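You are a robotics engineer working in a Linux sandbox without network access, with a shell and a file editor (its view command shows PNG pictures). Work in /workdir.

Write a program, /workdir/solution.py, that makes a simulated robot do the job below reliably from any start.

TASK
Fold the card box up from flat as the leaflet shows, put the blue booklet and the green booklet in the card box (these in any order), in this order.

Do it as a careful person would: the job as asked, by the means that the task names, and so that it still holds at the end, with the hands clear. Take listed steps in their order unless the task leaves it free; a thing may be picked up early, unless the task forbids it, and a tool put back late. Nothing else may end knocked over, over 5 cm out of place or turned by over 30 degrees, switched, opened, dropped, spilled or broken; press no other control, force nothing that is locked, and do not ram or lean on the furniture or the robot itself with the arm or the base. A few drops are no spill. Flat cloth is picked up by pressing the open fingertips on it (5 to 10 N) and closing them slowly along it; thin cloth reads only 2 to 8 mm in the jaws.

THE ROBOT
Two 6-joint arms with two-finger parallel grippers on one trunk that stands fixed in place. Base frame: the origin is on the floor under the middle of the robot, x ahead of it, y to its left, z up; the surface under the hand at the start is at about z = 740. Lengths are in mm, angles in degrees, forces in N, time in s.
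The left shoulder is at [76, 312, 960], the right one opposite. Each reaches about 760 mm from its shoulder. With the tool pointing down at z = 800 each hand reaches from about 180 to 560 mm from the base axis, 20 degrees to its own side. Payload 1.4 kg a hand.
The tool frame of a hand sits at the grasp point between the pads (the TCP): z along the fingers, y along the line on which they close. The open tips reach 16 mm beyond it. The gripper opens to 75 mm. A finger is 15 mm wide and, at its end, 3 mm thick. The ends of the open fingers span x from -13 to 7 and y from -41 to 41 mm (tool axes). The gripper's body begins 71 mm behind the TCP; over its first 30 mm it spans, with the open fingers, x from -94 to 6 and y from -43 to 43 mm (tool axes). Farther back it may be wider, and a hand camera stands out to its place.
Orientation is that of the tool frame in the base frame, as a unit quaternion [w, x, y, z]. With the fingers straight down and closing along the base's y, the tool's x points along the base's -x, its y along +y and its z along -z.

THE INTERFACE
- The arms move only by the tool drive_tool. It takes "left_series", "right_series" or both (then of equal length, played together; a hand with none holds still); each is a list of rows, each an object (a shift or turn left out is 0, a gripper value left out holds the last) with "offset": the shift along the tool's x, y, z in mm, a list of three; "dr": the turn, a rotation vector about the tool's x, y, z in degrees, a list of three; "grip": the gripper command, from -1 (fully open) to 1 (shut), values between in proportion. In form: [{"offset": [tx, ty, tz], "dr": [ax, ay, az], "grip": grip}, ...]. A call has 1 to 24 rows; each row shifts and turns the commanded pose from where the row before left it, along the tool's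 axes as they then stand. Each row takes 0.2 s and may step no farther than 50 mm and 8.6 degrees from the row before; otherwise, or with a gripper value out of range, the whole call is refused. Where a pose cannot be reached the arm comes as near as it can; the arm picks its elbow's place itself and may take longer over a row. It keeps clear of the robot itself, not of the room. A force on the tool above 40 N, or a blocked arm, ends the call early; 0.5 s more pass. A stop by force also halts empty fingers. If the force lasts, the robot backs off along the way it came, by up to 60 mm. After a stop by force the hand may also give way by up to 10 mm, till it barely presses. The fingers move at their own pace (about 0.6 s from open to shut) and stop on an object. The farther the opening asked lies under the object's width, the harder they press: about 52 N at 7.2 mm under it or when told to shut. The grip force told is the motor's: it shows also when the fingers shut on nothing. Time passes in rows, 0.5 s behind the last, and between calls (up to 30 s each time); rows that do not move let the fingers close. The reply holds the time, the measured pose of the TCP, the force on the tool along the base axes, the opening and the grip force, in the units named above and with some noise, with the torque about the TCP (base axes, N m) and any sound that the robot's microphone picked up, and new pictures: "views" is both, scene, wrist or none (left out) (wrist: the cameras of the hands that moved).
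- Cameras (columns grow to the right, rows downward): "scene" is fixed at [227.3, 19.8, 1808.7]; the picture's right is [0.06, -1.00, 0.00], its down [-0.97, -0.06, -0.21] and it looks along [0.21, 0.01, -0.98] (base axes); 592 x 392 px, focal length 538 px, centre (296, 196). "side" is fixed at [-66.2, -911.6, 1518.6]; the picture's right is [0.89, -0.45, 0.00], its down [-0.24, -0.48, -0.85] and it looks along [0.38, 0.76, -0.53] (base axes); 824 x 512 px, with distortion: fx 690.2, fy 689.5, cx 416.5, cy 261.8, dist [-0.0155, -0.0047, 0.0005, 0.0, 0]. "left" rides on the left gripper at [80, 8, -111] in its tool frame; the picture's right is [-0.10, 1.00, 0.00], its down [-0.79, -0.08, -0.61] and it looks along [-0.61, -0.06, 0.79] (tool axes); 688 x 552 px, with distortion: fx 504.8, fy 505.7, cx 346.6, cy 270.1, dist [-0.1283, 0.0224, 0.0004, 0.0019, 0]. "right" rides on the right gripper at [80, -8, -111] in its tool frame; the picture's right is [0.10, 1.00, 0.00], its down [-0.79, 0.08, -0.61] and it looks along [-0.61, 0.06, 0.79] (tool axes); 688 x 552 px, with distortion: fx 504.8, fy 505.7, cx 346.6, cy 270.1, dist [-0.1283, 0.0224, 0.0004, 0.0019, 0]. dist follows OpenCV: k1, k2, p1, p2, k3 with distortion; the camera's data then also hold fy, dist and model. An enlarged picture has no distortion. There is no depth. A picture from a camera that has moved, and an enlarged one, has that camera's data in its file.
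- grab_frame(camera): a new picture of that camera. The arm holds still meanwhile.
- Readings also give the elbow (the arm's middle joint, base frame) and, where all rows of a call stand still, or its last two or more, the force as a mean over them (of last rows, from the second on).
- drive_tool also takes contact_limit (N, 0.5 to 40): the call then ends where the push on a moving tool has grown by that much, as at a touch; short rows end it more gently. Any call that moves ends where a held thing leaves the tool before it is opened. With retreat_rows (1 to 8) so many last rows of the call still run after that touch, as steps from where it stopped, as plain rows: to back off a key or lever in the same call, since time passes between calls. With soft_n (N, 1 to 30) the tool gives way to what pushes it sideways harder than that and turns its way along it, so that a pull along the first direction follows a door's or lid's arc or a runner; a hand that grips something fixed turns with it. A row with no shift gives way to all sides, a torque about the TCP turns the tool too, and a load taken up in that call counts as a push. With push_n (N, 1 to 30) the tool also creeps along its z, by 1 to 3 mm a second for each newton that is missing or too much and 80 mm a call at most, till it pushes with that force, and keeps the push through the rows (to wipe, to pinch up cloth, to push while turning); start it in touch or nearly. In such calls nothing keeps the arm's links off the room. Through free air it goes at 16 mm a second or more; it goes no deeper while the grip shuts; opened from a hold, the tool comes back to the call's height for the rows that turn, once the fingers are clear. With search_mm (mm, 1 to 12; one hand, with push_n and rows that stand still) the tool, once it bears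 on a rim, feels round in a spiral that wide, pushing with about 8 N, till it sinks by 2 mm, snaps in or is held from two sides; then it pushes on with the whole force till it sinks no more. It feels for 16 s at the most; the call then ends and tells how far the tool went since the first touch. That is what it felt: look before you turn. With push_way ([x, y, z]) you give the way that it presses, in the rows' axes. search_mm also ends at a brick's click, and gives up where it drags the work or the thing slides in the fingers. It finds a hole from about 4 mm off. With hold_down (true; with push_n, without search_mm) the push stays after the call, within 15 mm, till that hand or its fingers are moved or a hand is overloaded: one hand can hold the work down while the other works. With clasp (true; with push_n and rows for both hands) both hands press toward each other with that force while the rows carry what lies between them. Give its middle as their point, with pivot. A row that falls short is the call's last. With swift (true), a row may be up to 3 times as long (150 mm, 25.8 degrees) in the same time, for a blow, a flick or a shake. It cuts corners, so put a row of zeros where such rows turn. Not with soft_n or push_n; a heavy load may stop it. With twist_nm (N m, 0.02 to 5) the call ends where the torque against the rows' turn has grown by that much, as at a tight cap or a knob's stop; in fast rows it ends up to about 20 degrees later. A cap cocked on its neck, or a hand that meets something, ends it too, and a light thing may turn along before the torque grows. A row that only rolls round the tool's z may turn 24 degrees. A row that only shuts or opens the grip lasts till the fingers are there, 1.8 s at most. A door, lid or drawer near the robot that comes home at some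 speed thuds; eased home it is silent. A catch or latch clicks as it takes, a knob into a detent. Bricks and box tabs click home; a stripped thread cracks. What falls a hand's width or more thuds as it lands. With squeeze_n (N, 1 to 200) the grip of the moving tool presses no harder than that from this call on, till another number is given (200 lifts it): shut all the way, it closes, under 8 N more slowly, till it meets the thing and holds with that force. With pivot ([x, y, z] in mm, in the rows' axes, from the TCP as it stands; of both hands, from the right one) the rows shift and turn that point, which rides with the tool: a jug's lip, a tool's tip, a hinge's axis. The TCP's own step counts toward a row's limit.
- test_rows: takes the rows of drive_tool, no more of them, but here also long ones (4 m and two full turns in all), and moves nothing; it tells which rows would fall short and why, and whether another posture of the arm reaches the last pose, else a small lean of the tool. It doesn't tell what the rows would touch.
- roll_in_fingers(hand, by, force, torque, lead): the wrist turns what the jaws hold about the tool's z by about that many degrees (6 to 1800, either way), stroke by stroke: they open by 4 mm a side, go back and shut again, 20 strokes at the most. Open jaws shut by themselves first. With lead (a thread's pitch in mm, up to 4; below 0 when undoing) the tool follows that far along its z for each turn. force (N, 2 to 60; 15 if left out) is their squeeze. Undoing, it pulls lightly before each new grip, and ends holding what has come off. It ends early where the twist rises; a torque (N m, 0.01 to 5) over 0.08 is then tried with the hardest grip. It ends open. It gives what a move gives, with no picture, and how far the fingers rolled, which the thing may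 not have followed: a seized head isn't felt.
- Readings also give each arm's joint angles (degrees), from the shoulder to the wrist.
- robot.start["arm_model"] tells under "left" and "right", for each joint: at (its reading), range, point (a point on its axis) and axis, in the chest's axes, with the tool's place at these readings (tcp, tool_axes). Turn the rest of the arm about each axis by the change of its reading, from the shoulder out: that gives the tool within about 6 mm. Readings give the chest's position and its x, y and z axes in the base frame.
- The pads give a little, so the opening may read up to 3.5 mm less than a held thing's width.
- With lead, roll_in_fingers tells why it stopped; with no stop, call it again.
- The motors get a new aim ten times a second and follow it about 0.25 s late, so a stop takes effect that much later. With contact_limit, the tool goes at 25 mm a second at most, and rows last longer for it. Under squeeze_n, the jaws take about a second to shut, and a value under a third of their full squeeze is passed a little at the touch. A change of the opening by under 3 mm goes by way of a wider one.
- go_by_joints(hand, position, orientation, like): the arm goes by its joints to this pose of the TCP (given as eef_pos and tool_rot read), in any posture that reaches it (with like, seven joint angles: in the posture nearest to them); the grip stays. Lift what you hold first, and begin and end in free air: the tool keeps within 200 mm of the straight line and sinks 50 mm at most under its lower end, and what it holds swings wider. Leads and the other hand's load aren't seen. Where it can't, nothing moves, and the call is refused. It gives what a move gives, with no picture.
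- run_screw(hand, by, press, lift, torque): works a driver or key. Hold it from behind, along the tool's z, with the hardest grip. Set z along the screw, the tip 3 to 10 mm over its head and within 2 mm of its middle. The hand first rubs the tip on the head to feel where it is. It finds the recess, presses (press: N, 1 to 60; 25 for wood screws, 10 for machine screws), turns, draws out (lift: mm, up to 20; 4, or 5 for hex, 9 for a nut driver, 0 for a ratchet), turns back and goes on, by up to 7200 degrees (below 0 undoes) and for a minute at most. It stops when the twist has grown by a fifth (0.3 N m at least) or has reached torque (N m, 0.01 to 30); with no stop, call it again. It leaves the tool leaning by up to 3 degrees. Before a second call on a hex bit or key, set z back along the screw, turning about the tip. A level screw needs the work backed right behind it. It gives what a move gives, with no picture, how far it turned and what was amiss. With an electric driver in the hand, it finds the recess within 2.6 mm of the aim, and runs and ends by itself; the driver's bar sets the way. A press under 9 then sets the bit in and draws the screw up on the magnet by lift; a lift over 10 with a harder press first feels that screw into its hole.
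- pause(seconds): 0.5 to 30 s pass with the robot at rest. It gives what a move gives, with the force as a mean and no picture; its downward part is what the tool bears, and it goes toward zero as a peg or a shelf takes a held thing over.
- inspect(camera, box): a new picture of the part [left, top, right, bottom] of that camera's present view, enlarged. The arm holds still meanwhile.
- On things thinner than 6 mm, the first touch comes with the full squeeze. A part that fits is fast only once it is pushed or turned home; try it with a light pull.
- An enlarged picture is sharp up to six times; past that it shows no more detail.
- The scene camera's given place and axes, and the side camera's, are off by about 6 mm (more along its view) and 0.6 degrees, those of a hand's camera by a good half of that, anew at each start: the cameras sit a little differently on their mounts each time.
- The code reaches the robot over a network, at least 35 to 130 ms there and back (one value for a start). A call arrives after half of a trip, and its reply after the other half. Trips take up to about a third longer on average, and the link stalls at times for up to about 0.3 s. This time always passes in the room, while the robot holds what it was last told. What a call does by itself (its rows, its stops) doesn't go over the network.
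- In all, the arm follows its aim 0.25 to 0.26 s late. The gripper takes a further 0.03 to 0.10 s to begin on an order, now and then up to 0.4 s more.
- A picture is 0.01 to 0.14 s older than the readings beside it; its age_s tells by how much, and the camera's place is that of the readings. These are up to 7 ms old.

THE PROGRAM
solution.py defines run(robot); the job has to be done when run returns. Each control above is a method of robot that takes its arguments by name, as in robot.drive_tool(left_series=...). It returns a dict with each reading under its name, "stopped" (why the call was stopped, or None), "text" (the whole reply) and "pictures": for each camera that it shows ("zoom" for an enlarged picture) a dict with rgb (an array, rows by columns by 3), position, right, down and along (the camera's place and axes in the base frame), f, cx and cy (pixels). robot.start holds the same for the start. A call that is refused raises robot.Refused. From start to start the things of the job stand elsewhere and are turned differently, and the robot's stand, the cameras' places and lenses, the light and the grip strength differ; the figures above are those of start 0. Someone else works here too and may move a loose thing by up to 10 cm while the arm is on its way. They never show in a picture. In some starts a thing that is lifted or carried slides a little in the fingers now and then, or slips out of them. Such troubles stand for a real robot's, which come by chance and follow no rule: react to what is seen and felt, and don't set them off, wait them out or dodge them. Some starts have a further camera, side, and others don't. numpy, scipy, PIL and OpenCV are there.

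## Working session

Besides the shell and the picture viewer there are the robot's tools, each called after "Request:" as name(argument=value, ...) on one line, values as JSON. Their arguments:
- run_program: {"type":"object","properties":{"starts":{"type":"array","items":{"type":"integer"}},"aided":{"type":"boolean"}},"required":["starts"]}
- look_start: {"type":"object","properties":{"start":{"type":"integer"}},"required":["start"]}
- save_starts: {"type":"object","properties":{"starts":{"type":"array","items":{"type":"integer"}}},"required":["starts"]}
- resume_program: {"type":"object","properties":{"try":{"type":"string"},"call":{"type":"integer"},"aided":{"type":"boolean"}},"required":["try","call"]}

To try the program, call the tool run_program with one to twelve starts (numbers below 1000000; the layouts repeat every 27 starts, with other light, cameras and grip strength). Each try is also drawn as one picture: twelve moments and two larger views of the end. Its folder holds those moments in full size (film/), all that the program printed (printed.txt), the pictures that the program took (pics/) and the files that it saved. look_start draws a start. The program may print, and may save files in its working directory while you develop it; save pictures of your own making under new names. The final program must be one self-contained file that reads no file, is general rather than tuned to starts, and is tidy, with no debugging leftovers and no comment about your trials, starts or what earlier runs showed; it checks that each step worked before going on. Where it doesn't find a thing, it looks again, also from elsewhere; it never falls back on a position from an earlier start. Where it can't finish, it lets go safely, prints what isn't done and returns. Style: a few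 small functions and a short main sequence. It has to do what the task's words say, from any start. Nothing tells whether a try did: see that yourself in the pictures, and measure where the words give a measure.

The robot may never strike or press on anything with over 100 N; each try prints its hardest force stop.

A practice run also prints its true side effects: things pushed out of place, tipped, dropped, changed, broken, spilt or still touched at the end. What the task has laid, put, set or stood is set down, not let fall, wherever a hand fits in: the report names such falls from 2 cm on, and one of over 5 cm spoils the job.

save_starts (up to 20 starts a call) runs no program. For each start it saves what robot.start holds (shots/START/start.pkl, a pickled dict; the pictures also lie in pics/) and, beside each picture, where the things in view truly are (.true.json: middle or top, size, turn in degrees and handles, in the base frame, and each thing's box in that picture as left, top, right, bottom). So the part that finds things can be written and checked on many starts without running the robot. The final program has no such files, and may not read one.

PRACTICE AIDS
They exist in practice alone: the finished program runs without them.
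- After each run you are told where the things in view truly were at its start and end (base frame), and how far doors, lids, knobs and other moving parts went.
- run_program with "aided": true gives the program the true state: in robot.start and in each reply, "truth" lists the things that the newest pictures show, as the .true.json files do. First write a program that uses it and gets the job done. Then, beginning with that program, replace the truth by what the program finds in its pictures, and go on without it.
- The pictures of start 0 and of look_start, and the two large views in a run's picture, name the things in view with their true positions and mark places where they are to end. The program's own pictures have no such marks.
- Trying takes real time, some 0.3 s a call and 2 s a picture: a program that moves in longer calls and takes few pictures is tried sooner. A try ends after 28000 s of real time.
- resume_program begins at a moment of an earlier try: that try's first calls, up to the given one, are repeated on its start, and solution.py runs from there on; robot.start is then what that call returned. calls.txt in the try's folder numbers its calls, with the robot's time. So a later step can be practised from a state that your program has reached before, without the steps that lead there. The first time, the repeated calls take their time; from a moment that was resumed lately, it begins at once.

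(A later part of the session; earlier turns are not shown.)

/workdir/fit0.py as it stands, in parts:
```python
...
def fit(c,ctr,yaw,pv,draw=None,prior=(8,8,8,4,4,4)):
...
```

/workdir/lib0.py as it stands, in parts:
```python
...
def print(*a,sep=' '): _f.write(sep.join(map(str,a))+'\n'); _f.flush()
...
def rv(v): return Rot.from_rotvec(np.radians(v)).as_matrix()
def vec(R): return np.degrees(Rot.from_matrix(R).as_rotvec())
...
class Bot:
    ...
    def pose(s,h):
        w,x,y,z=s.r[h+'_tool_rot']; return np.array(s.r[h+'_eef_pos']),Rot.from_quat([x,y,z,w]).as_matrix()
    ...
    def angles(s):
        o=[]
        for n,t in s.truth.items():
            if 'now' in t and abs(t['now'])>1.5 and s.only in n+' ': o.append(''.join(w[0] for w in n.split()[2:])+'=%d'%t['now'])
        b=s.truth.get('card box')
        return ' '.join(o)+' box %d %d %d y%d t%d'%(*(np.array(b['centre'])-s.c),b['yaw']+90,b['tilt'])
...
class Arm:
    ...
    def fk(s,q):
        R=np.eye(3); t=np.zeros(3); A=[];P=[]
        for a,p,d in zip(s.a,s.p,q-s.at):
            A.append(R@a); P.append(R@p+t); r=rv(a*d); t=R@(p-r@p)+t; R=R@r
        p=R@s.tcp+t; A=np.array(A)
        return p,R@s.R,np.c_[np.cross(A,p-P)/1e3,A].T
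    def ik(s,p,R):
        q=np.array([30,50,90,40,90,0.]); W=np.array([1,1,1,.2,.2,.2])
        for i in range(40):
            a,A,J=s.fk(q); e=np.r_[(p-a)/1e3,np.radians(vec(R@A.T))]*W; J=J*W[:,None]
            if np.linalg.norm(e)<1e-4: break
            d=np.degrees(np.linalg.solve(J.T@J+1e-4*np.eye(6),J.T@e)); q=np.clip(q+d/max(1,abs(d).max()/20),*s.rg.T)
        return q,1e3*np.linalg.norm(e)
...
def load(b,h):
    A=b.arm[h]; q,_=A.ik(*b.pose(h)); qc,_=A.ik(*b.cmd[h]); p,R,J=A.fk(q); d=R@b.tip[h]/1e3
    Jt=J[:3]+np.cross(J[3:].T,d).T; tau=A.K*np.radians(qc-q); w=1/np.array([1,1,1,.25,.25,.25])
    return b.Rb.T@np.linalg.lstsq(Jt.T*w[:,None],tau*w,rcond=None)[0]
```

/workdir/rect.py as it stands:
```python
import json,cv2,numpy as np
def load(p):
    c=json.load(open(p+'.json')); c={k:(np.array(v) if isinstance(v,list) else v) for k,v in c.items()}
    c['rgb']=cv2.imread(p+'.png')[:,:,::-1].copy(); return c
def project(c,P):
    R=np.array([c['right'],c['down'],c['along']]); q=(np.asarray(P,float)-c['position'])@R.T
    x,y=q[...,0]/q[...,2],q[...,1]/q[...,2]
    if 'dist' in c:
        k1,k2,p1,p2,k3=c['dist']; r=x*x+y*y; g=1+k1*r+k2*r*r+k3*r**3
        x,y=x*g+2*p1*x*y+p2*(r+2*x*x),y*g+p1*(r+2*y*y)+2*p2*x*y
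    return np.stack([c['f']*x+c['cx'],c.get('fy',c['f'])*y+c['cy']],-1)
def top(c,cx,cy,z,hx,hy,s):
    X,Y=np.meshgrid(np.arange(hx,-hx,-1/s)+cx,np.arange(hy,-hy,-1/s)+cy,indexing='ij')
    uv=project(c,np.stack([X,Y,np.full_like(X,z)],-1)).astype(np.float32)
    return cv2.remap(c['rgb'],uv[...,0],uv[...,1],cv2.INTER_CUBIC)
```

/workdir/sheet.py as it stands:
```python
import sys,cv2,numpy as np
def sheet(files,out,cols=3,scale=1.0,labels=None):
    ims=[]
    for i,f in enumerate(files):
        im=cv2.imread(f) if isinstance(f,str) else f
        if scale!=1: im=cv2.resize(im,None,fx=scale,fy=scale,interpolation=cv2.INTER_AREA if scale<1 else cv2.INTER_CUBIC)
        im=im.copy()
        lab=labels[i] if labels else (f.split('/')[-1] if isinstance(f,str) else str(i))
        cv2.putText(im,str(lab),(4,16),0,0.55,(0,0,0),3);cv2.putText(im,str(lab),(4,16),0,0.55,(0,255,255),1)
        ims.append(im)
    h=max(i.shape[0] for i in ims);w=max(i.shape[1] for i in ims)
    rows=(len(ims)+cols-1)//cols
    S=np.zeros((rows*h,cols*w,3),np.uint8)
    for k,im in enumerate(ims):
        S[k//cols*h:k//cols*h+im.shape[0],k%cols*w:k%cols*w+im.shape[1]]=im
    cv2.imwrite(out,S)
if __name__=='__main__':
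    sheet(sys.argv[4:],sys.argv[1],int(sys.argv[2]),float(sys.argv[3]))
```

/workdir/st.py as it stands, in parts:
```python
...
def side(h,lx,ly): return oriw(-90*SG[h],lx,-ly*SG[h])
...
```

View /workdir/view/a.png

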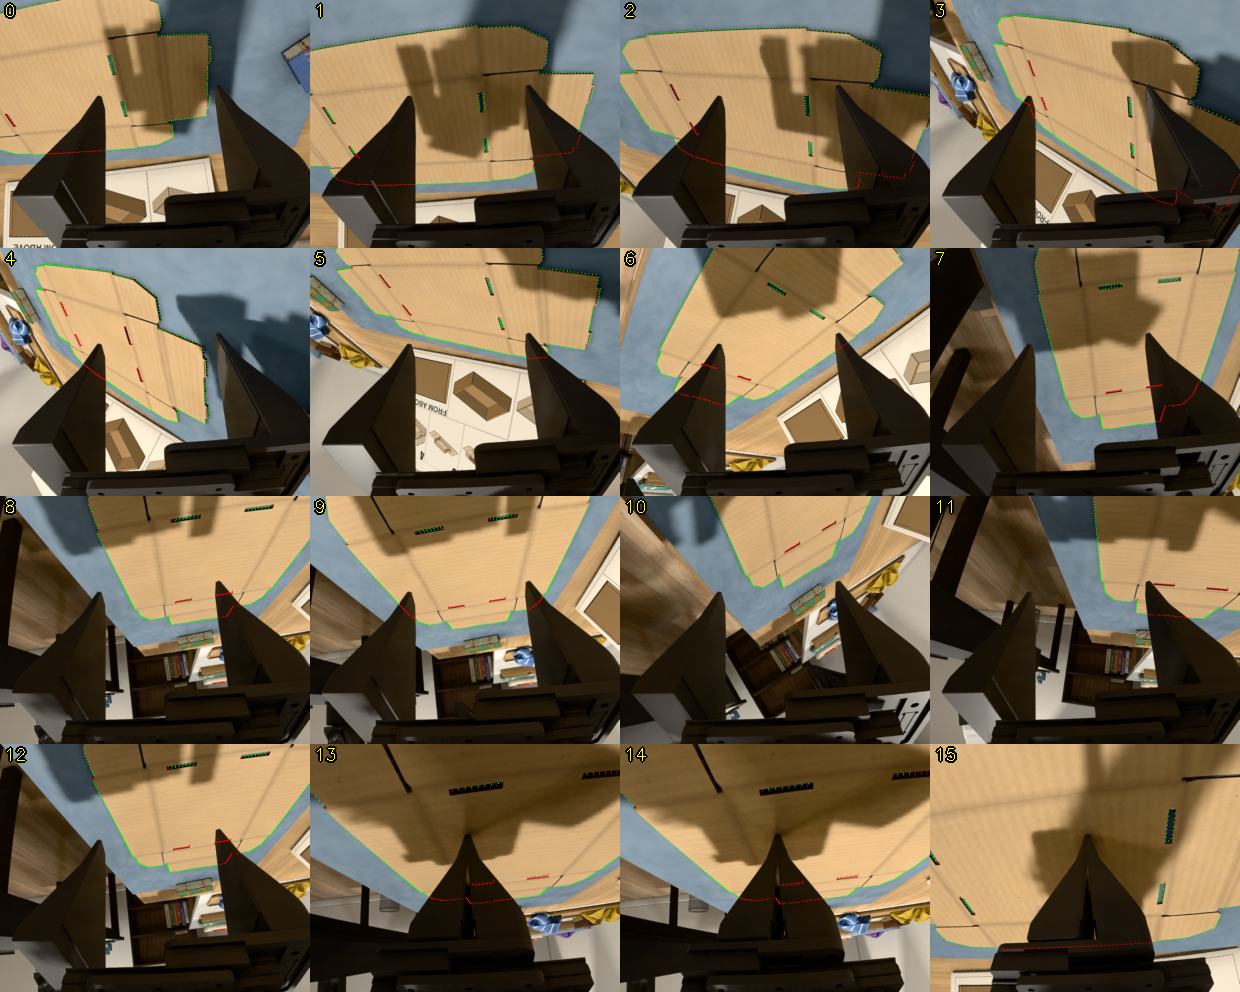

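```bash
cd /workdir && cat > ana2.py <<'E'
import sys,os; sys.path.insert(0,'/workdir'); os.chdir('/tmp')
exec(open('/workdir/lib0.py').read()); import builtins; print=builtins.print
from fit0 import fit
from scipy.optimize import least_squares
np.set_printoptions(linewidth=200,formatter={'float':lambda x:'%5.1f'%x})
if not os.path.exists('/workdir/view/m.pkl'):
    M={}
    for n in ('0','13','20'):
        D,tr,st=pickle.load(open('/workdir/runs/059_start%s/cal.pkl'%n,'rb')); t=[t for t in st['truth'] if t['name']=='card box'][0]
        for h,tag,p,r,cmd in D:
            tcp=np.array(r[h+'_eef_pos']); w,x,y,z=r[h+'_tool_rot']; Rm=Rot.from_quat([x,y,z,w]).as_matrix()
            x,k,e=fit(p,t['centre'],t['yaw']+90,tcp)
            M.setdefault((n,h),[]).append((tag,np.array(r[h+'_joint angles'])[[0,1,3,4,5,6]],tcp,Rm,x,k,st['arm_model'][h],t['centre'],cmd))
    pickle.dump(M,open('/workdir/view/m.pkl','wb'))
M=pickle.load(open('/workdir/view/m.pkl','rb'))
def pred(A,m,x):
    tag,q,tcp,Rm,_,_,_,c,_=m
    p0,R0,J=A.fk(q); p1,R1,_=A.fk(q+x[:6]); dR=R1@R0.T; p=tcp+p1-p0; R=dR@Rm
    tip=p+R@[5,0,16]
    pc=p+R@x[6:9]; dR=R@rv(x[9:12])@Rm.T
    B=rv([0,0,x[14]]); pc=B@(pc-c)+c+[x[12],x[13],0]
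    return np.r_[pc-tcp,vec(B@dR)],tip[2]-754.8
if __name__=='__main__':
  for key,ms in M.items():
    A=Arm(ms[0][6]); use=[m for m in ms if isinstance(m[0],int) and m[5]>100]
    def f(x): return np.r_[np.concatenate([(pred(A,m,x)[0]-m[4])/[1,1,1,.25,.25,.25] for m in use]),x/[3,3,3,3,3,3,3,3,3,.4,.4,.4,4,4,.6]]
    x=least_squares(f,np.zeros(15)).x; E=np.array([pred(A,m,x)[0]-m[4] for m in use])
    print(key,'dq',x[:6],'cam',x[6:12],'box',x[12:]); print('   rms',E.std(0),'max',abs(E).max(0),'touch z',np.array([pred(A,m,x)[1] for m in ms if not isinstance(m[0],int)]))
E
python3 ana2.py
```

```text
('0', 'left') dq [  0.8  -0.8   1.0  -4.6   0.7  -0.9] cam [ -0.8  -2.2  -3.2   0.4  -0.0   0.0] box [-10.5   3.6   0.5]
   rms [  0.5   0.4   0.8   0.1   0.1   0.1] max [  0.8   0.8   1.2   0.2   0.4   0.3] touch z [  0.5  -0.9   0.7   0.1  -0.3  -2.3]
('0', 'right') dq [ -0.3  -1.0   1.3  -3.4   0.3   0.7] cam [  3.2   5.7  -0.3  -0.6  -0.2  -0.1] box [ -5.4  -1.5  -0.5]
   rms [  0.6   0.4   1.0   0.1   0.1   0.2] max [  1.4   0.9   1.7   0.3   0.3   0.4] touch z [  0.5  -1.1   0.8  -0.0  -0.6  -3.1]
('13', 'left') dq [  1.5  -9.9  21.7 -15.9  -0.7   7.4] cam [  5.9   1.1 -36.4   0.2  -1.6  -0.3] box [ 54.7 -10.3  -3.9]
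   rms [ 14.6  32.4  12.9   1.4   3.7   1.7] max [ 40.5 109.1  38.5   3.7  10.3   6.2] touch z [-11.8 -12.6 -13.7 -14.1  -1.4  -3.2]
('13', 'right') dq [ -0.5   0.1   0.4   1.1   1.9   3.7] cam [ -0.1   1.1   1.7   0.1   0.1   0.0] box [  2.8   1.2   0.2]
   rms [  0.7   0.5   1.0   0.2   0.1   0.2] max [  1.4   1.2   2.1   0.4   0.3   0.5] touch z [  0.5  -1.6   0.4  -1.4  -0.3  -3.2]
('20', 'left') dq [ -0.2   0.4  -0.2   1.7   1.1  -1.8] cam [  1.7  -2.5   0.1   0.4  -0.1   0.1] box [  2.9  -2.7   0.0]
   rms [  0.6   0.4   0.8   0.2   0.2   0.2] max [  1.4   0.9   1.5   0.4   0.6   0.3] touch z [ -0.4  -2.3  -0.3  -2.2  -1.4  -4.1]
('20', 'right') dq [ -0.1  -0.6   0.3  -2.3   0.0  -1.4] cam [  4.2   3.5  -1.4  -0.3  -0.1  -0.1] box [ -5.6  -4.3  -0.0]
   rms [  0.5   0.3   0.5   0.1   0.2   0.1] max [  1.0   0.5   1.1   0.2   0.3   0.2] touch z [  1.1  -0.2   1.5   0.4   0.6  -1.2]
```

```bash
cd /workdir
cat > ana3.py <<'E'
exec(open('/workdir/ana2.py').read().split("if __name__")[0])
np.set_printoptions(linewidth=200,formatter={'float':lambda x:'%5.2f'%x})
for key,ms in M.items():
    A=Arm(ms[0][6]); Q=np.array([A.ik(m[2],m[3])[0] for m in ms[:13]]); C=np.array([A.ik(*m[8])[0] for m in ms[:13]])
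    E=(Q-C)[1:]; S=np.tanh(np.diff(C,axis=0)/1.); o=np.array([np.linalg.lstsq(np.c_[S[:,i],np.ones(len(S))],E[:,i],rcond=None)[0] for i in range(6)])
    print(key,'fric',-o[:,0],'sag',o[:,1],'res',(E-S*o[:,0]-o[:,1]).std(0))
import json
for i in range(27):
    T={}
    for f in ('scene','side','left','right'):
        try: T.update({t['name']:t for t in json.load(open(f'/workdir/shots/{i}/pics/000_{f}.true.json'))['things']})
        except Exception: pass
    c=np.array(T['card box']['centre']); o=[]
    for n in ('blue booklet','green booklet'):
        if n in T:
            t=T[n]; cc,ss=np.cos(np.radians(t['yaw'])),np.sin(np.radians(t['yaw'])); d=np.array(t['centre'])-c
            o.append('(%d,%d) near %d tilt %d'%(d[0],d[1],abs(d[1])-abs(28*ss)-abs(43*cc),t['tilt']))
    print(i,c[:2].astype(int),*o,sep=' ',end=' | ' if i%2==0 else '\n')
E
python3 ana3.py
```

```text
('0', 'left') fric [ 0.11  0.34  0.42  0.17  0.28  0.16] sag [-0.10 -0.10  0.17 -0.11 -0.05  0.01] res [ 0.14  0.23  0.32  0.25  0.23  0.16]
('0', 'right') fric [ 0.10  0.25  0.24  0.15  0.15  0.14] sag [ 0.03 -0.11  0.21 -0.23 -0.11  0.17] res [ 0.12  0.25  0.35  0.40  0.22  0.29]
('13', 'left') fric [ 0.07  0.21  0.19  0.08  0.18  0.10] sag [-0.04 -0.06  0.03  0.01  0.04  0.08] res [ 0.06  0.22  0.26  0.31  0.20  0.16]
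('13', 'right') fric [ 0.12  0.29  0.23  0.13  0.22  0.07] sag [-0.07  0.05 -0.07  0.11 -0.08 -0.07] res [ 0.07  0.14  0.28  0.31  0.17  0.22]
('20', 'left') fric [ 0.11  0.23  0.02 -0.02  0.27  0.14] sag [-0.03 -0.17  0.21 -0.10 -0.07  0.18] res [ 0.14  0.30  0.30  0.19  0.19  0.15]
('20', 'right') fric [ 0.11  0.25  0.16  0.02  0.12  0.13] sag [ 0.00  0.01 -0.01  0.03 -0.04  0.12] res [ 0.16  0.17  0.23  0.27  0.16  0.19]
0 [465  30] (-26,328) near 276 tilt 0 (-3,-323) near 289 tilt 0 | 1 [516  90] (75,278) near 226 tilt 0 (26,-301) near 252 tilt 0
2 [416  18] (56,302) near 255 tilt 0 (-19,-347) near 299 tilt 13 | 3 [458  95] (-36,271) near 222 tilt 0 (-25,-340) near 309 tilt 0
4 [457   6] (-5,335) near 283 tilt 0 (-88,-277) near 228 tilt 0 | 5 [512  23] (78,280) near 235 tilt 0 (-45,-264) near 213 tilt 0
6 [406 104] (-24,359) near 317 tilt 12 (28,-318) near 267 tilt 0 | 7 [312  24] (52,337) near 292 tilt 0 (-26,-337) near 292 tilt 0
8 [416  20] (22,264) near 226 tilt 0 (-96,-254) near 204 tilt 0 | 9 [421  20] (-2,336) near 297 tilt 0 (-54,-331) near 302 tilt 0
10 [462  23] (42,318) near 270 tilt 0 (-60,-283) near 252 tilt 0 | 11 [419   9] (65,264) near 212 tilt 0 (17,-255) near 211 tilt 0
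12 [416  41] (23,323) near 273 tilt 0 (-106,-284) near 233 tilt 0 | 13 [421  71] (10,369) near 318 tilt 9 (-78,-321) near 279 tilt 0
14 [417  10] (66,344) near 292 tilt 13 (4,-297) near 265 tilt 0 | 15 [467  28] (28,288) near 236 tilt 0 (-94,-286) near 242 tilt 0
16 [412  23] (-34,367) near 317 tilt 9 (49,-360) near 311 tilt 10 | 17 [367  65] (75,304) near 273 tilt 0 (64,-330) near 280 tilt 0
18 [421 -13] (39,270) near 218 tilt 0 (-101,-267) near 217 tilt 0 | 19 [512  23] (-74,308) near 256 tilt 0 (49,-357) near 324 tilt 15
20 [412 -15] (-40,327) near 278 tilt 0 (56,-305) near 257 tilt 0 | 21 [412  60] (75,326) near 280 tilt 0 (-104,-289) near 237 tilt 0
22 [412  23] (58,316) near 265 tilt 0 (46,-289) near 242 tilt 0 | 23 [418  30] (9,376) near 328 tilt 8 (76,-301) near 249 tilt 0
24 [466 -28] (32,291) near 243 tilt 0 (-29,-310) near 270 tilt 0 | 25 [370 -12] (-41,256) near 205 tilt 0 (-53,-302) near 250 tilt 0
26 [473  29] (-84,339) near 308 tilt 0 (-74,-311) near 266 tilt 0 | 
```

```bash
cd /workdir; python3 - <<'E'
import pickle,numpy as np
for i in range(40):
    s=pickle.load(open(f'shots/{i}/start.pkl','rb')); c=s['pictures']['scene']; m=s['arm_model']
    print(i,np.round(c['position']).astype(int),'f%d'%c['f'],c['rgb'].shape[1],'d' if 'dist' in c else '-','S' if 'side' in s['pictures'] else '-',np.round(s['chest position']).astype(int),end=' | ' if i%2==0 else '\n')
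import json
print({tuple(json.load(open(f'shots/{i}/pics/000_scene.true.json'))['things'][0]['foot_top_z']) for i in range(40)})
for i in (0,5,9,33):
    s=pickle.load(open(f'shots/{i}/start.pkl','rb')); print([ (round(s['pictures'][h]['f']),s['pictures'][h]['rgb'].shape) for h in ('left','right')],s['chest axes'],s['left_eef_pos'],s['right_eef_pos'])
E
python3 sheet.py view/a.png 4 0.5 $(for i in 1 3 5 7 9 11 14 17 22 25 30 36; do echo shots/$i/pics/000_scene.png; done)
```

```text
0 [ 227   20 1809] f538 592 - S [  0   0 960] | 1 [ 172  -14 1842] f462 592 - S [  0   0 960]
2 [ 761   56 2069] f538 592 - S [  0   0 960] | 3 [ 767   55 1735] f521 592 - S [  0   0 960]
4 [ 590 -199 1729] f403 592 - S [  0   0 960] | 5 [ 233   92 1783] f538 592 - S [  0   0 960]
6 [ 603   13 2126] f538 592 - S [  0   0 960] | 7 [  16    1 1478] f261 592 - S [  0   0 960]
8 [  94  219 1755] f456 592 - S [  0   0 960] | 9 [ 562 -181 1763] f471 592 - S [  0   0 960]
10 [ 546  127 1799] f407 592 - S [  0   0 960] | 11 [ 609   66 1712] f486 592 - S [  0   0 960]
12 [ -63  339 2092] f538 592 - S [  0   0 960] | 13 [ 352    4 1813] f375 592 - S [  0   0 960]
14 [   4  339 2068] f538 592 - S [  0   0 960] | 15 [ 682   41 1737] f527 592 - S [  0   0 960]
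16 [ 533  214 1797] f463 592 - S [  0   0 960] | 17 [ 416  -32 2136] f538 592 - S [  0   0 960]
18 [ -47  262 2108] f538 592 - S [  0   0 960] | 19 [ 668 -268 1820] f365 592 - S [  0   0 960]
20 [  98 -123 1814] f466 592 - S [  0   0 960] | 21 [ 143   11 1804] f409 592 - S [  0   0 960]
22 [ 186  103 1792] f490 592 - S [  0   0 960] | 23 [  96  127 1761] f538 592 - S [  0   0 960]
24 [ 440   97 1873] f363 592 - S [  0   0 960] | 25 [ 679  -67 2094] f538 592 - S [  0   0 960]
26 [ 559   22 1782] f455 592 - S [  0   0 960] | 27 [  21 -166 2062] f538 592 - S [  0   0 960]
28 [ 551   57 1888] f389 592 - S [  0   0 960] | 29 [ 648  -95 1734] f477 592 - S [  0   0 960]
30 [ 249 -131 1798] f345 592 - S [  0   0 960] | 31 [ 420  102 1786] f388 592 - S [  0   0 960]
32 [ 584    2 1874] f404 592 - S [  0   0 960] | 33 [ 592  -64 1754] f432 592 - S [  0   0 960]
34 [  98  244 1787] f531 592 - S [  0   0 960] | 35 [   9  187 1730] f538 592 - S [  0   0 960]
36 [ 595  156 1771] f516 592 - S [  0   0 960] | 37 [ 541  127 1761] f453 592 - S [  0   0 960]
38 [ 184  -89 1834] f392 592 - S [  0   0 960] | 39 [  61  299 1765] f531 592 - S [  0   0 960]
{(752.0, 755.0)}
[(505, (552, 688, 3)), (505, (552, 688, 3))] [[1.0, -0.0002, 0.0], [0.0002, 1.0, 0.0], [0.0, 0.0, 1.0]] [251.0, 477.1, 1016.8] [310.9, -120.7, 964.5]
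[(505, (552, 688, 3)), (505, (552, 688, 3))] [[1.0, -0.0002, 0.0], [0.0002, 1.0, 0.0], [0.0, 0.0, 1.0]] [255.2, 476.3, 963.9] [322.2, -87.2, 964.2]
[(505, (552, 688, 3)), (505, (552, 688, 3))] [[1.0, -0.0002, 0.0], [0.0002, 1.0, 0.0], [0.0, 0.0, 1.0]] [299.0, 148.0, 999.2] [309.8, -125.1, 1003.1]
[(505, (552, 688, 3)), (505, (552, 688, 3))] [[1.0, 0.0, 0.0], [0.0, 1.0, 0.0], [0.0, 0.0, 1.0]] [278.9, 185.9, 1024.0] [267.0, -54.8, 964.4]
```

View /workdir/view/a.png

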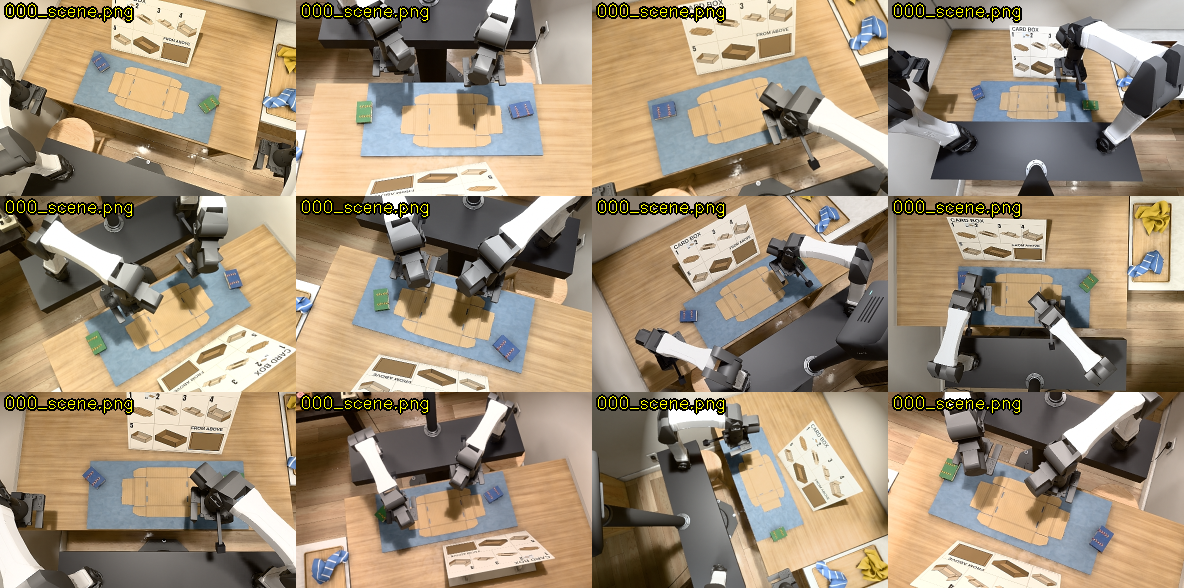

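```bash
cd /workdir
cat > ana4.py <<'E'
import pickle,json,numpy as np,cv2
from rect import project
np.set_printoptions(precision=2,suppress=True,linewidth=200)
S={}
for i in range(40):
    s=pickle.load(open(f'shots/{i}/start.pkl','rb'))
    for cam in ('scene','left','right'):
        p=s['pictures'][cam]; T={t['name']:t for t in json.load(open(f'shots/{i}/pics/000_{cam}.true.json'))['things']}
        im=cv2.GaussianBlur(p['rgb'].astype(np.float32),(0,0),1); su=im.sum(2)+10; F=np.dstack([(im[...,0]-im[...,2])/su,(im[...,2]-im[...,1])/su,(im[...,1]-im[...,0])/su,su/3])
        for n in ('card box','blue work board','blue booklet','green booklet'):
            if n not in T: continue
            l,t,r,b=T[n]['box']; f=F[max(t,0):b,max(l,0):r].reshape(-1,4); f=f[f[:,3]>55]
            if len(f)<300: continue
            if n=='blue work board': f=f[f[:,0]<0.02]
            if n=='card box': f=f[f[:,0]>0.06]
            if n=='blue booklet': f=f[f[:,1]>np.percentile(f[:,1],60)]
            if n=='green booklet': f=f[f[:,2]-f[:,1]>np.percentile(f[:,2]-f[:,1],60)]
            if len(f)>100: S.setdefault((cam=='scene',n),[]).append(np.median(f,0))
for k,v in sorted(S.items()): print(k,len(v),'R-B,B-G,G-R,lum min',np.min(v,0),'med',np.median(v,0),'max',np.max(v,0))
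E
python3 ana4.py; python3 sheet.py view/a.png 4 0.42 $(for i in 0 1 3 8 11 22 25 36; do echo shots/$i/pics/000_$([ $((i%2)) = 0 ] && echo right || echo left).png; done)
```

```text
Traceback (most recent call last):
  File "/workdir/ana4.py", line 12, in <module>
    l,t,r,b=T[n]['box']; f=F[max(t,0):b,max(l,0):r].reshape(-1,4); f=f[f[:,3]>55]
            ~~~~^^^^^^^
KeyError: 'box'
```

View /workdir/view/a.png

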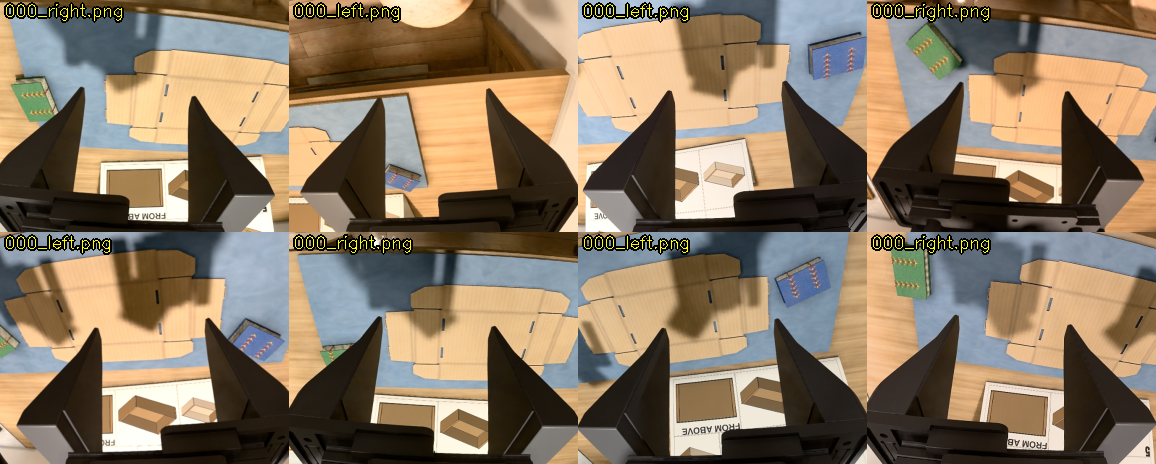

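```bash
cd /workdir && sed -i "s/if n not in T: continue/if n not in T or 'box' not in T[n]: continue/" ana4.py && python3 ana4.py
```

```text
(False, 'blue booklet') 42 R-B,B-G,G-R,lum min [-0.23  0.02  0.02 98.81] med [ -0.16   0.1    0.05 122.8 ] max [ -0.04   0.16   0.08 156.89]
(False, 'blue work board') 68 R-B,B-G,G-R,lum min [-0.14 -0.    0.01 79.17] med [ -0.07   0.03   0.04 158.5 ] max [ -0.01   0.07   0.07 206.64]
(False, 'card box') 71 R-B,B-G,G-R,lum min [  0.11  -0.12  -0.11 154.88] med [  0.17  -0.09  -0.07 187.38] max [  0.22  -0.07  -0.03 224.74]
(False, 'green booklet') 42 R-B,B-G,G-R,lum min [-0.08 -0.22 -0.07 57.87] med [  0.02  -0.13   0.11 122.5 ] max [  0.15   0.03   0.17 197.05]
(True, 'blue booklet') 38 R-B,B-G,G-R,lum min [-0.21  0.04  0.01 84.68] med [ -0.17   0.11   0.06 113.28] max [ -0.05   0.15   0.08 146.13]
(True, 'blue work board') 34 R-B,B-G,G-R,lum min [ -0.12   0.     0.02 120.  ] med [ -0.06   0.03   0.03 154.56] max [ -0.02   0.07   0.06 192.64]
(True, 'card box') 40 R-B,B-G,G-R,lum min [  0.12  -0.12  -0.1  147.79] med [  0.16  -0.09  -0.07 185.12] max [  0.21  -0.07  -0.05 212.19]
(True, 'green booklet') 37 R-B,B-G,G-R,lum min [-0.02 -0.23 -0.   58.68] med [  0.02  -0.14   0.11 112.33] max [  0.14  -0.05   0.16 148.19]
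```

```bash
cd /workdir && cat > p1.py <<'E'
"""Fold the card tray up from flat, then lay the blue and the green booklet in it.

Lengths are in mm, angles in degrees, forces in N. Places on the box are given in its own frame:
the origin lies on the work board under the middle of the base, x points to the back wall and y to
the left end.
"""
import cv2
import numpy as np
from scipy.ndimage import map_coordinates
from scipy.optimize import least_squares
from scipy.spatial.transform import Rotation

SIDE = {'left': 1, 'right': -1}
WALL = {'front': -1, 'back': 1}
BOARD_Z = 752.0                      # top of the work board
MID = 1.4                            # half the card's thickness
WALL_X, WALL_HEIGHT = 61.5, 48.2     # hinge and height of the long walls
EAR_Y, END_Y = 90.0, 93.2            # hinges of the ears and of the end walls
BOOKLET = np.array([86.0, 56.0, 22.0])
TIP = np.array([5.0, 0.0, 16.0])     # end of the shut fingers, in tool axes


class Failed(Exception):
    """A step did not work."""


def turn(*vector):
    """The rotation matrix of a rotation vector."""
    return cv2.Rodrigues(np.radians(np.array(vector, float)))[0]


def rotvec(matrix):
    return np.degrees(cv2.Rodrigues(matrix)[0].ravel())


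def cos_sin(angle):
    return np.cos(np.radians(angle)), np.sin(np.radians(angle))


def read_pose(reply, hand):
    w, x, y, z = reply[hand + '_tool_rot']
    return np.array(reply[hand + '_eef_pos']), Rotation.from_quat([x, y, z, w]).as_matrix()


class Arm:
    """Kinematics of one arm, with the errors of its readings and the give of its joints."""

    STIFFNESS = np.array([80, 80, 80, 10, 10, 10.0])  # N m / rad
    ERROR_SPREAD = np.array([2, 2, 2, 3, 3, 3, 12, 12, 3, 3, 3, 3, 0.4, 0.4, 0.4])

    def __init__(self, start, hand):
        model, chest = start['arm_model'][hand], np.array(start['chest position'])
        used = [i for i, axis in enumerate(model['axis']) if any(axis)]
        self.axes = [np.array(model['axis'][i]) / np.linalg.norm(model['axis'][i]) for i in used]
        self.points = np.array(model['point'])[used] + chest
        self.at = np.array(model['at'])[used]
        self.limits = np.array(model['range'])[used].T + [[1.5], [-1.5]]
        self.limits[0, 2] += 8
        self.tcp = np.array(model['tcp']) + chest
        self.tool = Rotation.from_matrix(np.array(model['tool_axes']).T).as_matrix()
        self.error = np.zeros(15)  # joint offsets, shift of the base, shift and turn of the camera

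    def forward(self, joints, tip=(0, 0, 0)):
        """Place of a point of the tool, the tool's axes and that point's Jacobian."""
        rot, shift, axes, points = np.eye(3), np.zeros(3), [], []
        for axis, point, angle in zip(self.axes, self.points, joints - self.at):
            axes.append(rot @ axis)
            points.append(rot @ point + shift)
            step = turn(*axis * angle)
            shift, rot = rot @ (point - step @ point) + shift, rot @ step
        place = rot @ (self.tcp + self.tool @ tip) + shift
        return place, rot @ self.tool, np.c_[np.cross(axes, place - points) / 1e3, axes].T

    def inverse(self, place, rot, tip=(0, 0, 0), slack=0):
        """Joints for a pose. At a joint's limit (moved by slack) the place counts, not the turn."""
        joints, weight = np.array([25, 40, 95, 40, 80, 0.0]), np.array([1, 1, 1, 0.04, 0.04, 0.04])
        low, high = self.limits + slack
        for _ in range(40):
            now, axes, jacobian = self.forward(joints, tip)
            miss = np.r_[(place - now) / 1e3, np.radians(rotvec(rot @ axes.T))] * weight
            free = np.ones(6)
            for _ in range(2):
                a = jacobian * weight[:, None] * free
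                step = np.degrees(np.linalg.solve(a.T @ a + 1e-5 * np.eye(6), a.T @ miss))
                free = free * ~((joints <= low) & (step < 0) | (joints >= high) & (step > 0))
            if abs(step).max() < 0.005:
                break
            joints = np.clip(joints + step / max(1, abs(step).max() / 20), low, high)
        return joints

    def joints_of(self, pose):
        return self.inverse(*pose, slack=np.array([[-10], [10]]))

    def true_pose(self, joints, error=None):
        error = self.error if error is None else error
        place, rot, _ = self.forward(joints + error[:6])
        return place + error[6:9], rot

    def command(self, place, rot, tip, force):
        """The pose to ask for, so that the tip truly comes to the place and pushes with the force."""
        offset = self.error[:6]
        for _ in range(2):
            joints = self.inverse(place - self.error[6:9], rot, tip, offset)
            give = np.degrees(self.forward(joints, tip)[2][:3].T @ force / self.STIFFNESS)
            offset = self.error[:6] - give
        return self.forward(np.clip(joints - offset, *self.limits))[:2]

E
cat > p2.py <<'E'

# ---------------------------------------------------------------------------------- the box's shape

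def panel_outlines():
    """The outline of each panel of the flat blank, with the hinges that carry it, outermost first."""
    def mirrored(half):
        return half + [(-x, y) for x, y in half[::-1]]

    panels = [(mirrored([(WALL_X, -END_Y), (WALL_X, END_Y)]), [])]
    for wall, sx in WALL.items():
        long_hinge = (wall, 0, sx * WALL_X)
        edge = sx * (WALL_X + WALL_HEIGHT)
        panels.append(([(sx * WALL_X, -EAR_Y), (edge, -EAR_Y), (edge, EAR_Y), (sx * WALL_X, EAR_Y)], [long_hinge]))
        for end, sy in SIDE.items():
            ear = np.array([(63.5, 90), (107.2, 90), (105.5, 122), (92, 147), (69.3, 147), (63.5, 141)])
            panels.append((ear * [sx, sy], [(f'{end} {wall} ear', 1, sy * EAR_Y), long_hinge]))
    for end, sy in SIDE.items():
        hinges = []
        for name, half in (('outer', [(63, END_Y), (63, 141.2)]), ('top', [(59, 141.2), (59, 148.1)]),
                           ('inner', [(59, 148.1), (56, 194), (45, 194), (43, 197.3), (23, 197.3), (21, 194)])):
            hinges = [(f'{end} {name}', 1, sy * half[0][1])] + hinges
            panels.append((np.array(mirrored(half)) * [1, sy], hinges))
    return [(np.array(outline, float), hinges) for outline, hinges in panels]


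PANELS = panel_outlines()


def bend(points, axis, at, angle):
    """Turn points upwards about the crease that lies at this coordinate of the flat blank."""
    c, s = cos_sin(angle * np.sign(at))
    along, up, out = points[:, axis] - at, points[:, 2] - MID, points.copy()
    out[:, axis], out[:, 2] = at + along * c - up * s, MID + along * s + up * c
    return out


def box_frame(box):
    return np.array([box['x'], box['y'], BOARD_Z + box.get('z', 0)]), turn(0, 0, box['yaw'])


def folded(box, panel, points):
    """Where points of a flat panel are in the room. A box is a dict of its place and hinge angles."""
    for name, axis, at in PANELS[panel][1]:
        points = bend(points, axis, at, box.get(name, 0))
    origin, axes = box_frame(box)
    return bend(points, 0, WALL_X, -box.get('tilt', 0)) @ axes.T + origin


def edge_samples(outline):
    """Points about 4 mm apart on both faces of a panel's edge, each followed by one a step further."""
    samples = []
    for a, b in zip(outline, np.roll(outline, -1, 0)):
        length = np.linalg.norm(b - a)
        for s in np.linspace(2, length - 2, int(length / 4.5)):
            samples += [[*(a + (b - a) * t / length), z] for z in (0, 2 * MID) for t in (s, s + 1)]
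    return np.array(samples)


SAMPLES = [edge_samples(outline) for outline, _ in PANELS]


# ------------------------------------------------------------------------------------------ seeing

class View:
    """A picture with its camera. A hand's camera is placed by its arm's errors."""

    def __init__(self, picture, arm=None, pose=None):
        self.picture, self.arm = picture, arm
        self.place = np.array(picture['position'], float)
        self.axes = np.array([picture['right'], picture['down'], picture['along']]).T
        if arm:
            self.joints = arm.joints_of(pose)
            self.mount = pose[1].T @ (self.place - pose[0]), pose[1].T @ self.axes
            self.set_error(arm.error)
        self.rgb = cv2.GaussianBlur(picture['rgb'].astype(np.float32), (0, 0), 1.0)
        self.light = self.rgb.sum(2) + 10
        self.warmth = self.rgb[..., 0] - self.rgb[..., 2]
        self.tint = self.warmth / self.light
        self.card = (self.tint > 0.08) & (self.light > 130)
        self.board = (self.tint < 0.03) & (self.light > 70)

    def set_error(self, error):
        place, rot = self.arm.true_pose(self.joints, error)
        self.place = place + rot @ (self.mount[0] + error[9:12])
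        self.axes = rot @ turn(*error[12:]) @ self.mount[1]

    def project(self, points):
        p, q = self.picture, (points - self.place) @ self.axes
        x, y = np.moveaxis(q[..., :2] / np.maximum(q[..., 2:], 1), -1, 0)
        k1, k2, p1, p2, k3 = p.get('dist', np.zeros(5))
        r = np.minimum(x * x + y * y, 1.5)
        gain = 1 + k1 * r + k2 * r ** 2 + k3 * r ** 3
        x, y = x * gain + 2 * p1 * x * y + p2 * (r + 2 * x * x), y * gain + p1 * (r + 2 * y * y) + 2 * p2 * x * y
        return np.stack([p['f'] * x + p['cx'], p.get('fy', p['f']) * y + p['cy']], -1)

    def pixels_per_mm(self, box):
        return self.picture['f'] / np.linalg.norm(self.place - box_frame(box)[0])


def sample(image, pixels, order=1):
    return map_coordinates(image.astype(np.float32), [pixels[..., 1], pixels[..., 0]], order=order)


class Silhouette:
    """The points of the box that lie on its outline in a view, and the edges that they match."""

    def __init__(self, view, box, margin=0):
        self.view = view
        mask = np.zeros([2 * (n + 2 * margin) for n in view.tint.shape], np.uint8)
        pairs = [view.project(folded(box, i, points)).reshape(-1, 2, 2) for i, points in enumerate(SAMPLES)]
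        for i, (outline, _) in enumerate(PANELS):
            for z in (0, MID, 2 * MID):
                corners = np.c_[outline, np.full(len(outline), z)]
                ring = np.linspace(corners, np.roll(corners, -1, 0), 8, axis=1).reshape(-1, 3)
                pixels = np.clip(view.project(folded(box, i, ring)) + margin, -5000, 5000)
                cv2.fillPoly(mask, [np.round(pixels * 16).astype(np.int32)], 1, shift=3)
        mask = cv2.morphologyEx(mask, cv2.MORPH_CLOSE, np.ones((5, 5), np.uint8))
        self.panel = np.concatenate([np.full(len(p), i) for i, p in enumerate(pairs)])
        self.flat = np.concatenate([points[::2] for points in SAMPLES])
        self.pixel, further = np.concatenate(pairs).transpose(1, 0, 2)
        normal = (further - self.pixel)[:, ::-1] * [1, -1]
        normal /= np.linalg.norm(normal, axis=1)[:, None] + 1e-9
        covered = [sample(mask, 2 * (self.pixel + margin + normal * d), 0) for d in (-2.5, -1, 1, 2.5)]
        outward = covered[0] + covered[1] - covered[2] - covered[3]
        self.normal, self.edge = normal * np.sign(outward)[:, None], self.pixel
        self.keep(abs(outward) == 2)

    def keep(self, chosen):
        for name in ('panel', 'flat', 'pixel', 'normal', 'edge'):
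            setattr(self, name, getattr(self, name)[chosen])

    def best_shift(self, reach, step):
        """The shift in the picture that puts most points between card and board, and their number."""
        grid = np.arange(-reach, reach + 1, step)
        shifts = np.stack(np.meshgrid(grid, grid), -1).reshape(-1, 1, 2)
        some = slice(None, None, max(1, len(self.pixel) // 150))
        pixel, across = self.pixel[some] + shifts, 1.3 * step * self.normal[some]
        score = (sample(self.view.card, pixel - across, 0) * sample(self.view.board, pixel + across, 0)).sum(1)
        best = score.argmax()
        return shifts[best, 0], score[best] * some.step

    def match(self, reach, shift=0):
        """Pair each point with the sharpest step from card to board nearby; drop those without."""
        steps = np.arange(-reach - 3, reach + 3.1, 0.5)
        line = (self.pixel + shift)[:, None] + self.normal[:, None] * steps[:, None]
        tint, warmth, light = (sample(image, line) for image in (self.view.tint, self.view.warmth, self.view.light))
        inner, outer = slice(0, -12), slice(12, None)
        good = (tint[:, inner] - tint[:, outer] > 0.11) & (tint[:, inner] > 0.06) & (tint[:, outer] < 0.05)
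        good &= (light[:, inner] > 110) & (light[:, outer] > 50)
        slope = (warmth[:, 4:-8] - warmth[:, 8:-4]) * good
        peak = np.clip(slope - 0.7 * slope.max(1, keepdims=True), 0, None)
        peak *= abs(np.arange(slope.shape[1]) - slope.argmax(1)[:, None]) <= 4
        offset = peak @ steps[6:-6] / (peak.sum(1) + 1e-9)
        self.edge = self.pixel + shift + self.normal * offset[:, None]
        self.keep(slope.max(1) > 3)
        return self

    def misses(self, box):
        points = np.zeros((len(self.flat), 3))
        for i in set(self.panel):
            points[self.panel == i] = folded(box, i, self.flat[self.panel == i])
        return ((self.view.project(points) - self.edge) * self.normal).sum(1)


def fit_box(view, box, spread, reach):
    """Fit the box's values named in spread to a view. Also gives the number of points that agree."""
    names, scale = list(spread), np.array(list(spread.values()), float)
    first, values = np.array([box.get(n, 0) for n in names], float), np.zeros(len(names))
    state = lambda v: {**box, **dict(zip(names, first + v * scale))}
    reach, step = reach * view.pixels_per_mm(box), max(2, round(2.5 * view.pixels_per_mm(box)))
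    shift, _ = Silhouette(view, box, int(reach)).best_shift(reach, step)
    for width in (4 * step, 3 * step, 2 * step, step + 2, 3):
        outline = Silhouette(view, state(values), int(np.abs(shift).max())).match(width, shift)
        if len(outline.edge) < 20:
            return box, 0
        noise, shift = max(1.5, width / 3), 0
        values = robust_fit(lambda v: outline.misses(state(v)) / noise, values)
    return state(values), int((abs(outline.misses(state(values))) < 1.5).sum())


def robust_fit(misses, values):
    """Least squares that tolerates stray misses; the values are expected to be about 0 +- 1."""
    weight = 1
    for _ in range(3):
        values = least_squares(lambda v: np.r_[misses(v) * weight, v], values, method='lm', max_nfev=60).x
        weight = 1 / np.sqrt(1 + (2 * misses(values)) ** 2)
    return values


def fit_arm(arm, views, box):
    """Find the arm's errors from its views of the flat blank; the last view is the new one."""
    def misses(values):
        for view in views:
            view.set_error(values * arm.ERROR_SPREAD)
        return np.concatenate([outline.misses(box) for outline in outlines]) / noise

    views[-1].set_error(arm.error)
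    shift, _ = Silhouette(views[-1], box, 130).best_shift(130 if len(views) == 1 else 60, 6)
    for width in (24, 16, 10, 6, 3):
        outlines = [Silhouette(view, box).match(min(width, 6)) for view in views[:-1]]
        outlines.append(Silhouette(views[-1], box, int(np.abs(shift).max())).match(width, shift))
        noise, shift = max(2, width / 3), 0
        values = robust_fit(misses, arm.error / arm.ERROR_SPREAD)
        arm.error = values * arm.ERROR_SPREAD
        misses(values)
    return [int((abs(outline.misses(box)) < 2).sum()) for outline in outlines]

E
cat > t1.py <<'E'
exec(open('/workdir/p1.py').read()); exec(open('/workdir/p2.py').read())
import pickle,json,time
np.set_printoptions(linewidth=200,formatter={'float':lambda x:'%.1f'%x})
def find(v):
    box={'x':420,'y':30,'yaw':0}
    for reach in (200,20): box,n=fit_box(v,box,{'x':100,'y':100,'yaw':5,'z':8},reach)
    return box,n
if __name__=='__main__':
  t0=time.time()
  for i in range(40):
    s=pickle.load(open(f'shots/{i}/start.pkl','rb')); t=json.load(open(f'shots/{i}/pics/000_scene.true.json'))['things'][0]
    b,n=find(View(s['pictures']['scene'])); print(i,np.array([b['x']-t['centre'][0],b['y']-t['centre'][1],b['yaw']-t['yaw']-90,b.get('z',0)]),n,end=' | ' if i%3<2 else '\n')
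  print(time.time()-t0)
E
python3 t1.py
```

```text
0 [3.2 16.3 0.4 10.4] 383 | 1 [-3.6 2.3 0.2 -4.9] 473 | 2 [-8.0 6.3 -0.4 9.7] 405
3 [-1.8 -7.8 -0.5 10.9] 481 | 4 [4.9 -3.0 0.1 -6.3] 464 | 5 [-14.6 -7.6 -0.4 1.0] 373
6 [10.0 -0.5 0.3 4.7] 361 | 7 [4.1 1.9 0.9 -1.2] 469 | 8 [2.1 5.3 -0.2 -10.8] 431
9 [-2.0 -8.2 -0.2 -2.9] 404 | 10 [7.2 -1.9 0.1 0.4] 480 | 11 [1.2 3.4 -0.2 6.0] 418
12 [6.4 5.5 -0.4 -11.3] 389 | 13 [-26.0 -5.8 0.5 0.7] 357 | 14 [-16.2 -3.9 -0.1 -3.6] 437
15 [-5.2 2.3 -0.5 5.9] 486 | 16 [-10.0 -5.8 -0.1 20.0] 465 | 17 [1.3 4.0 -0.5 3.2] 349
18 [-0.5 11.9 0.6 -5.4] 475 | 19 [-3.5 -10.6 0.1 1.0] 476 | 20 [13.1 1.8 -0.4 0.5] 478
21 [-7.0 15.6 -0.2 -7.2] 312 | 22 [-2.5 -0.3 0.3 3.2] 353 | 23 [1.6 5.6 -0.2 -7.1] 316
24 [-5.2 -11.2 0.3 1.1] 479 | 25 [6.5 9.1 0.4 12.6] 384 | 26 [-2.6 4.0 0.3 7.6] 482
27 [15.8 -5.4 -0.3 1.5] 318 | 28 [-12.0 -5.7 -0.1 3.1] 473 | 29 [-5.7 -16.3 0.6 5.1] 475
30 [11.9 12.0 0.6 8.9] 468 | 31 [13.7 -13.7 0.1 1.5] 397 | 32 [7.2 20.7 -0.0 -14.2] 478
33 [-0.4 4.5 0.2 -4.4] 464 | 34 [4.7 -3.2 0.1 1.1] 466 | 35 [-4.9 0.3 0.0 -1.5] 419
36 [10.8 5.0 0.1 0.3] 414 | 37 [5.3 -3.3 -0.1 2.3] 458 | 38 [13.0 -22.6 0.2 3.2] 476
39 [-0.7 0.8 0.3 5.0] 458 | 22.19712996482849
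```

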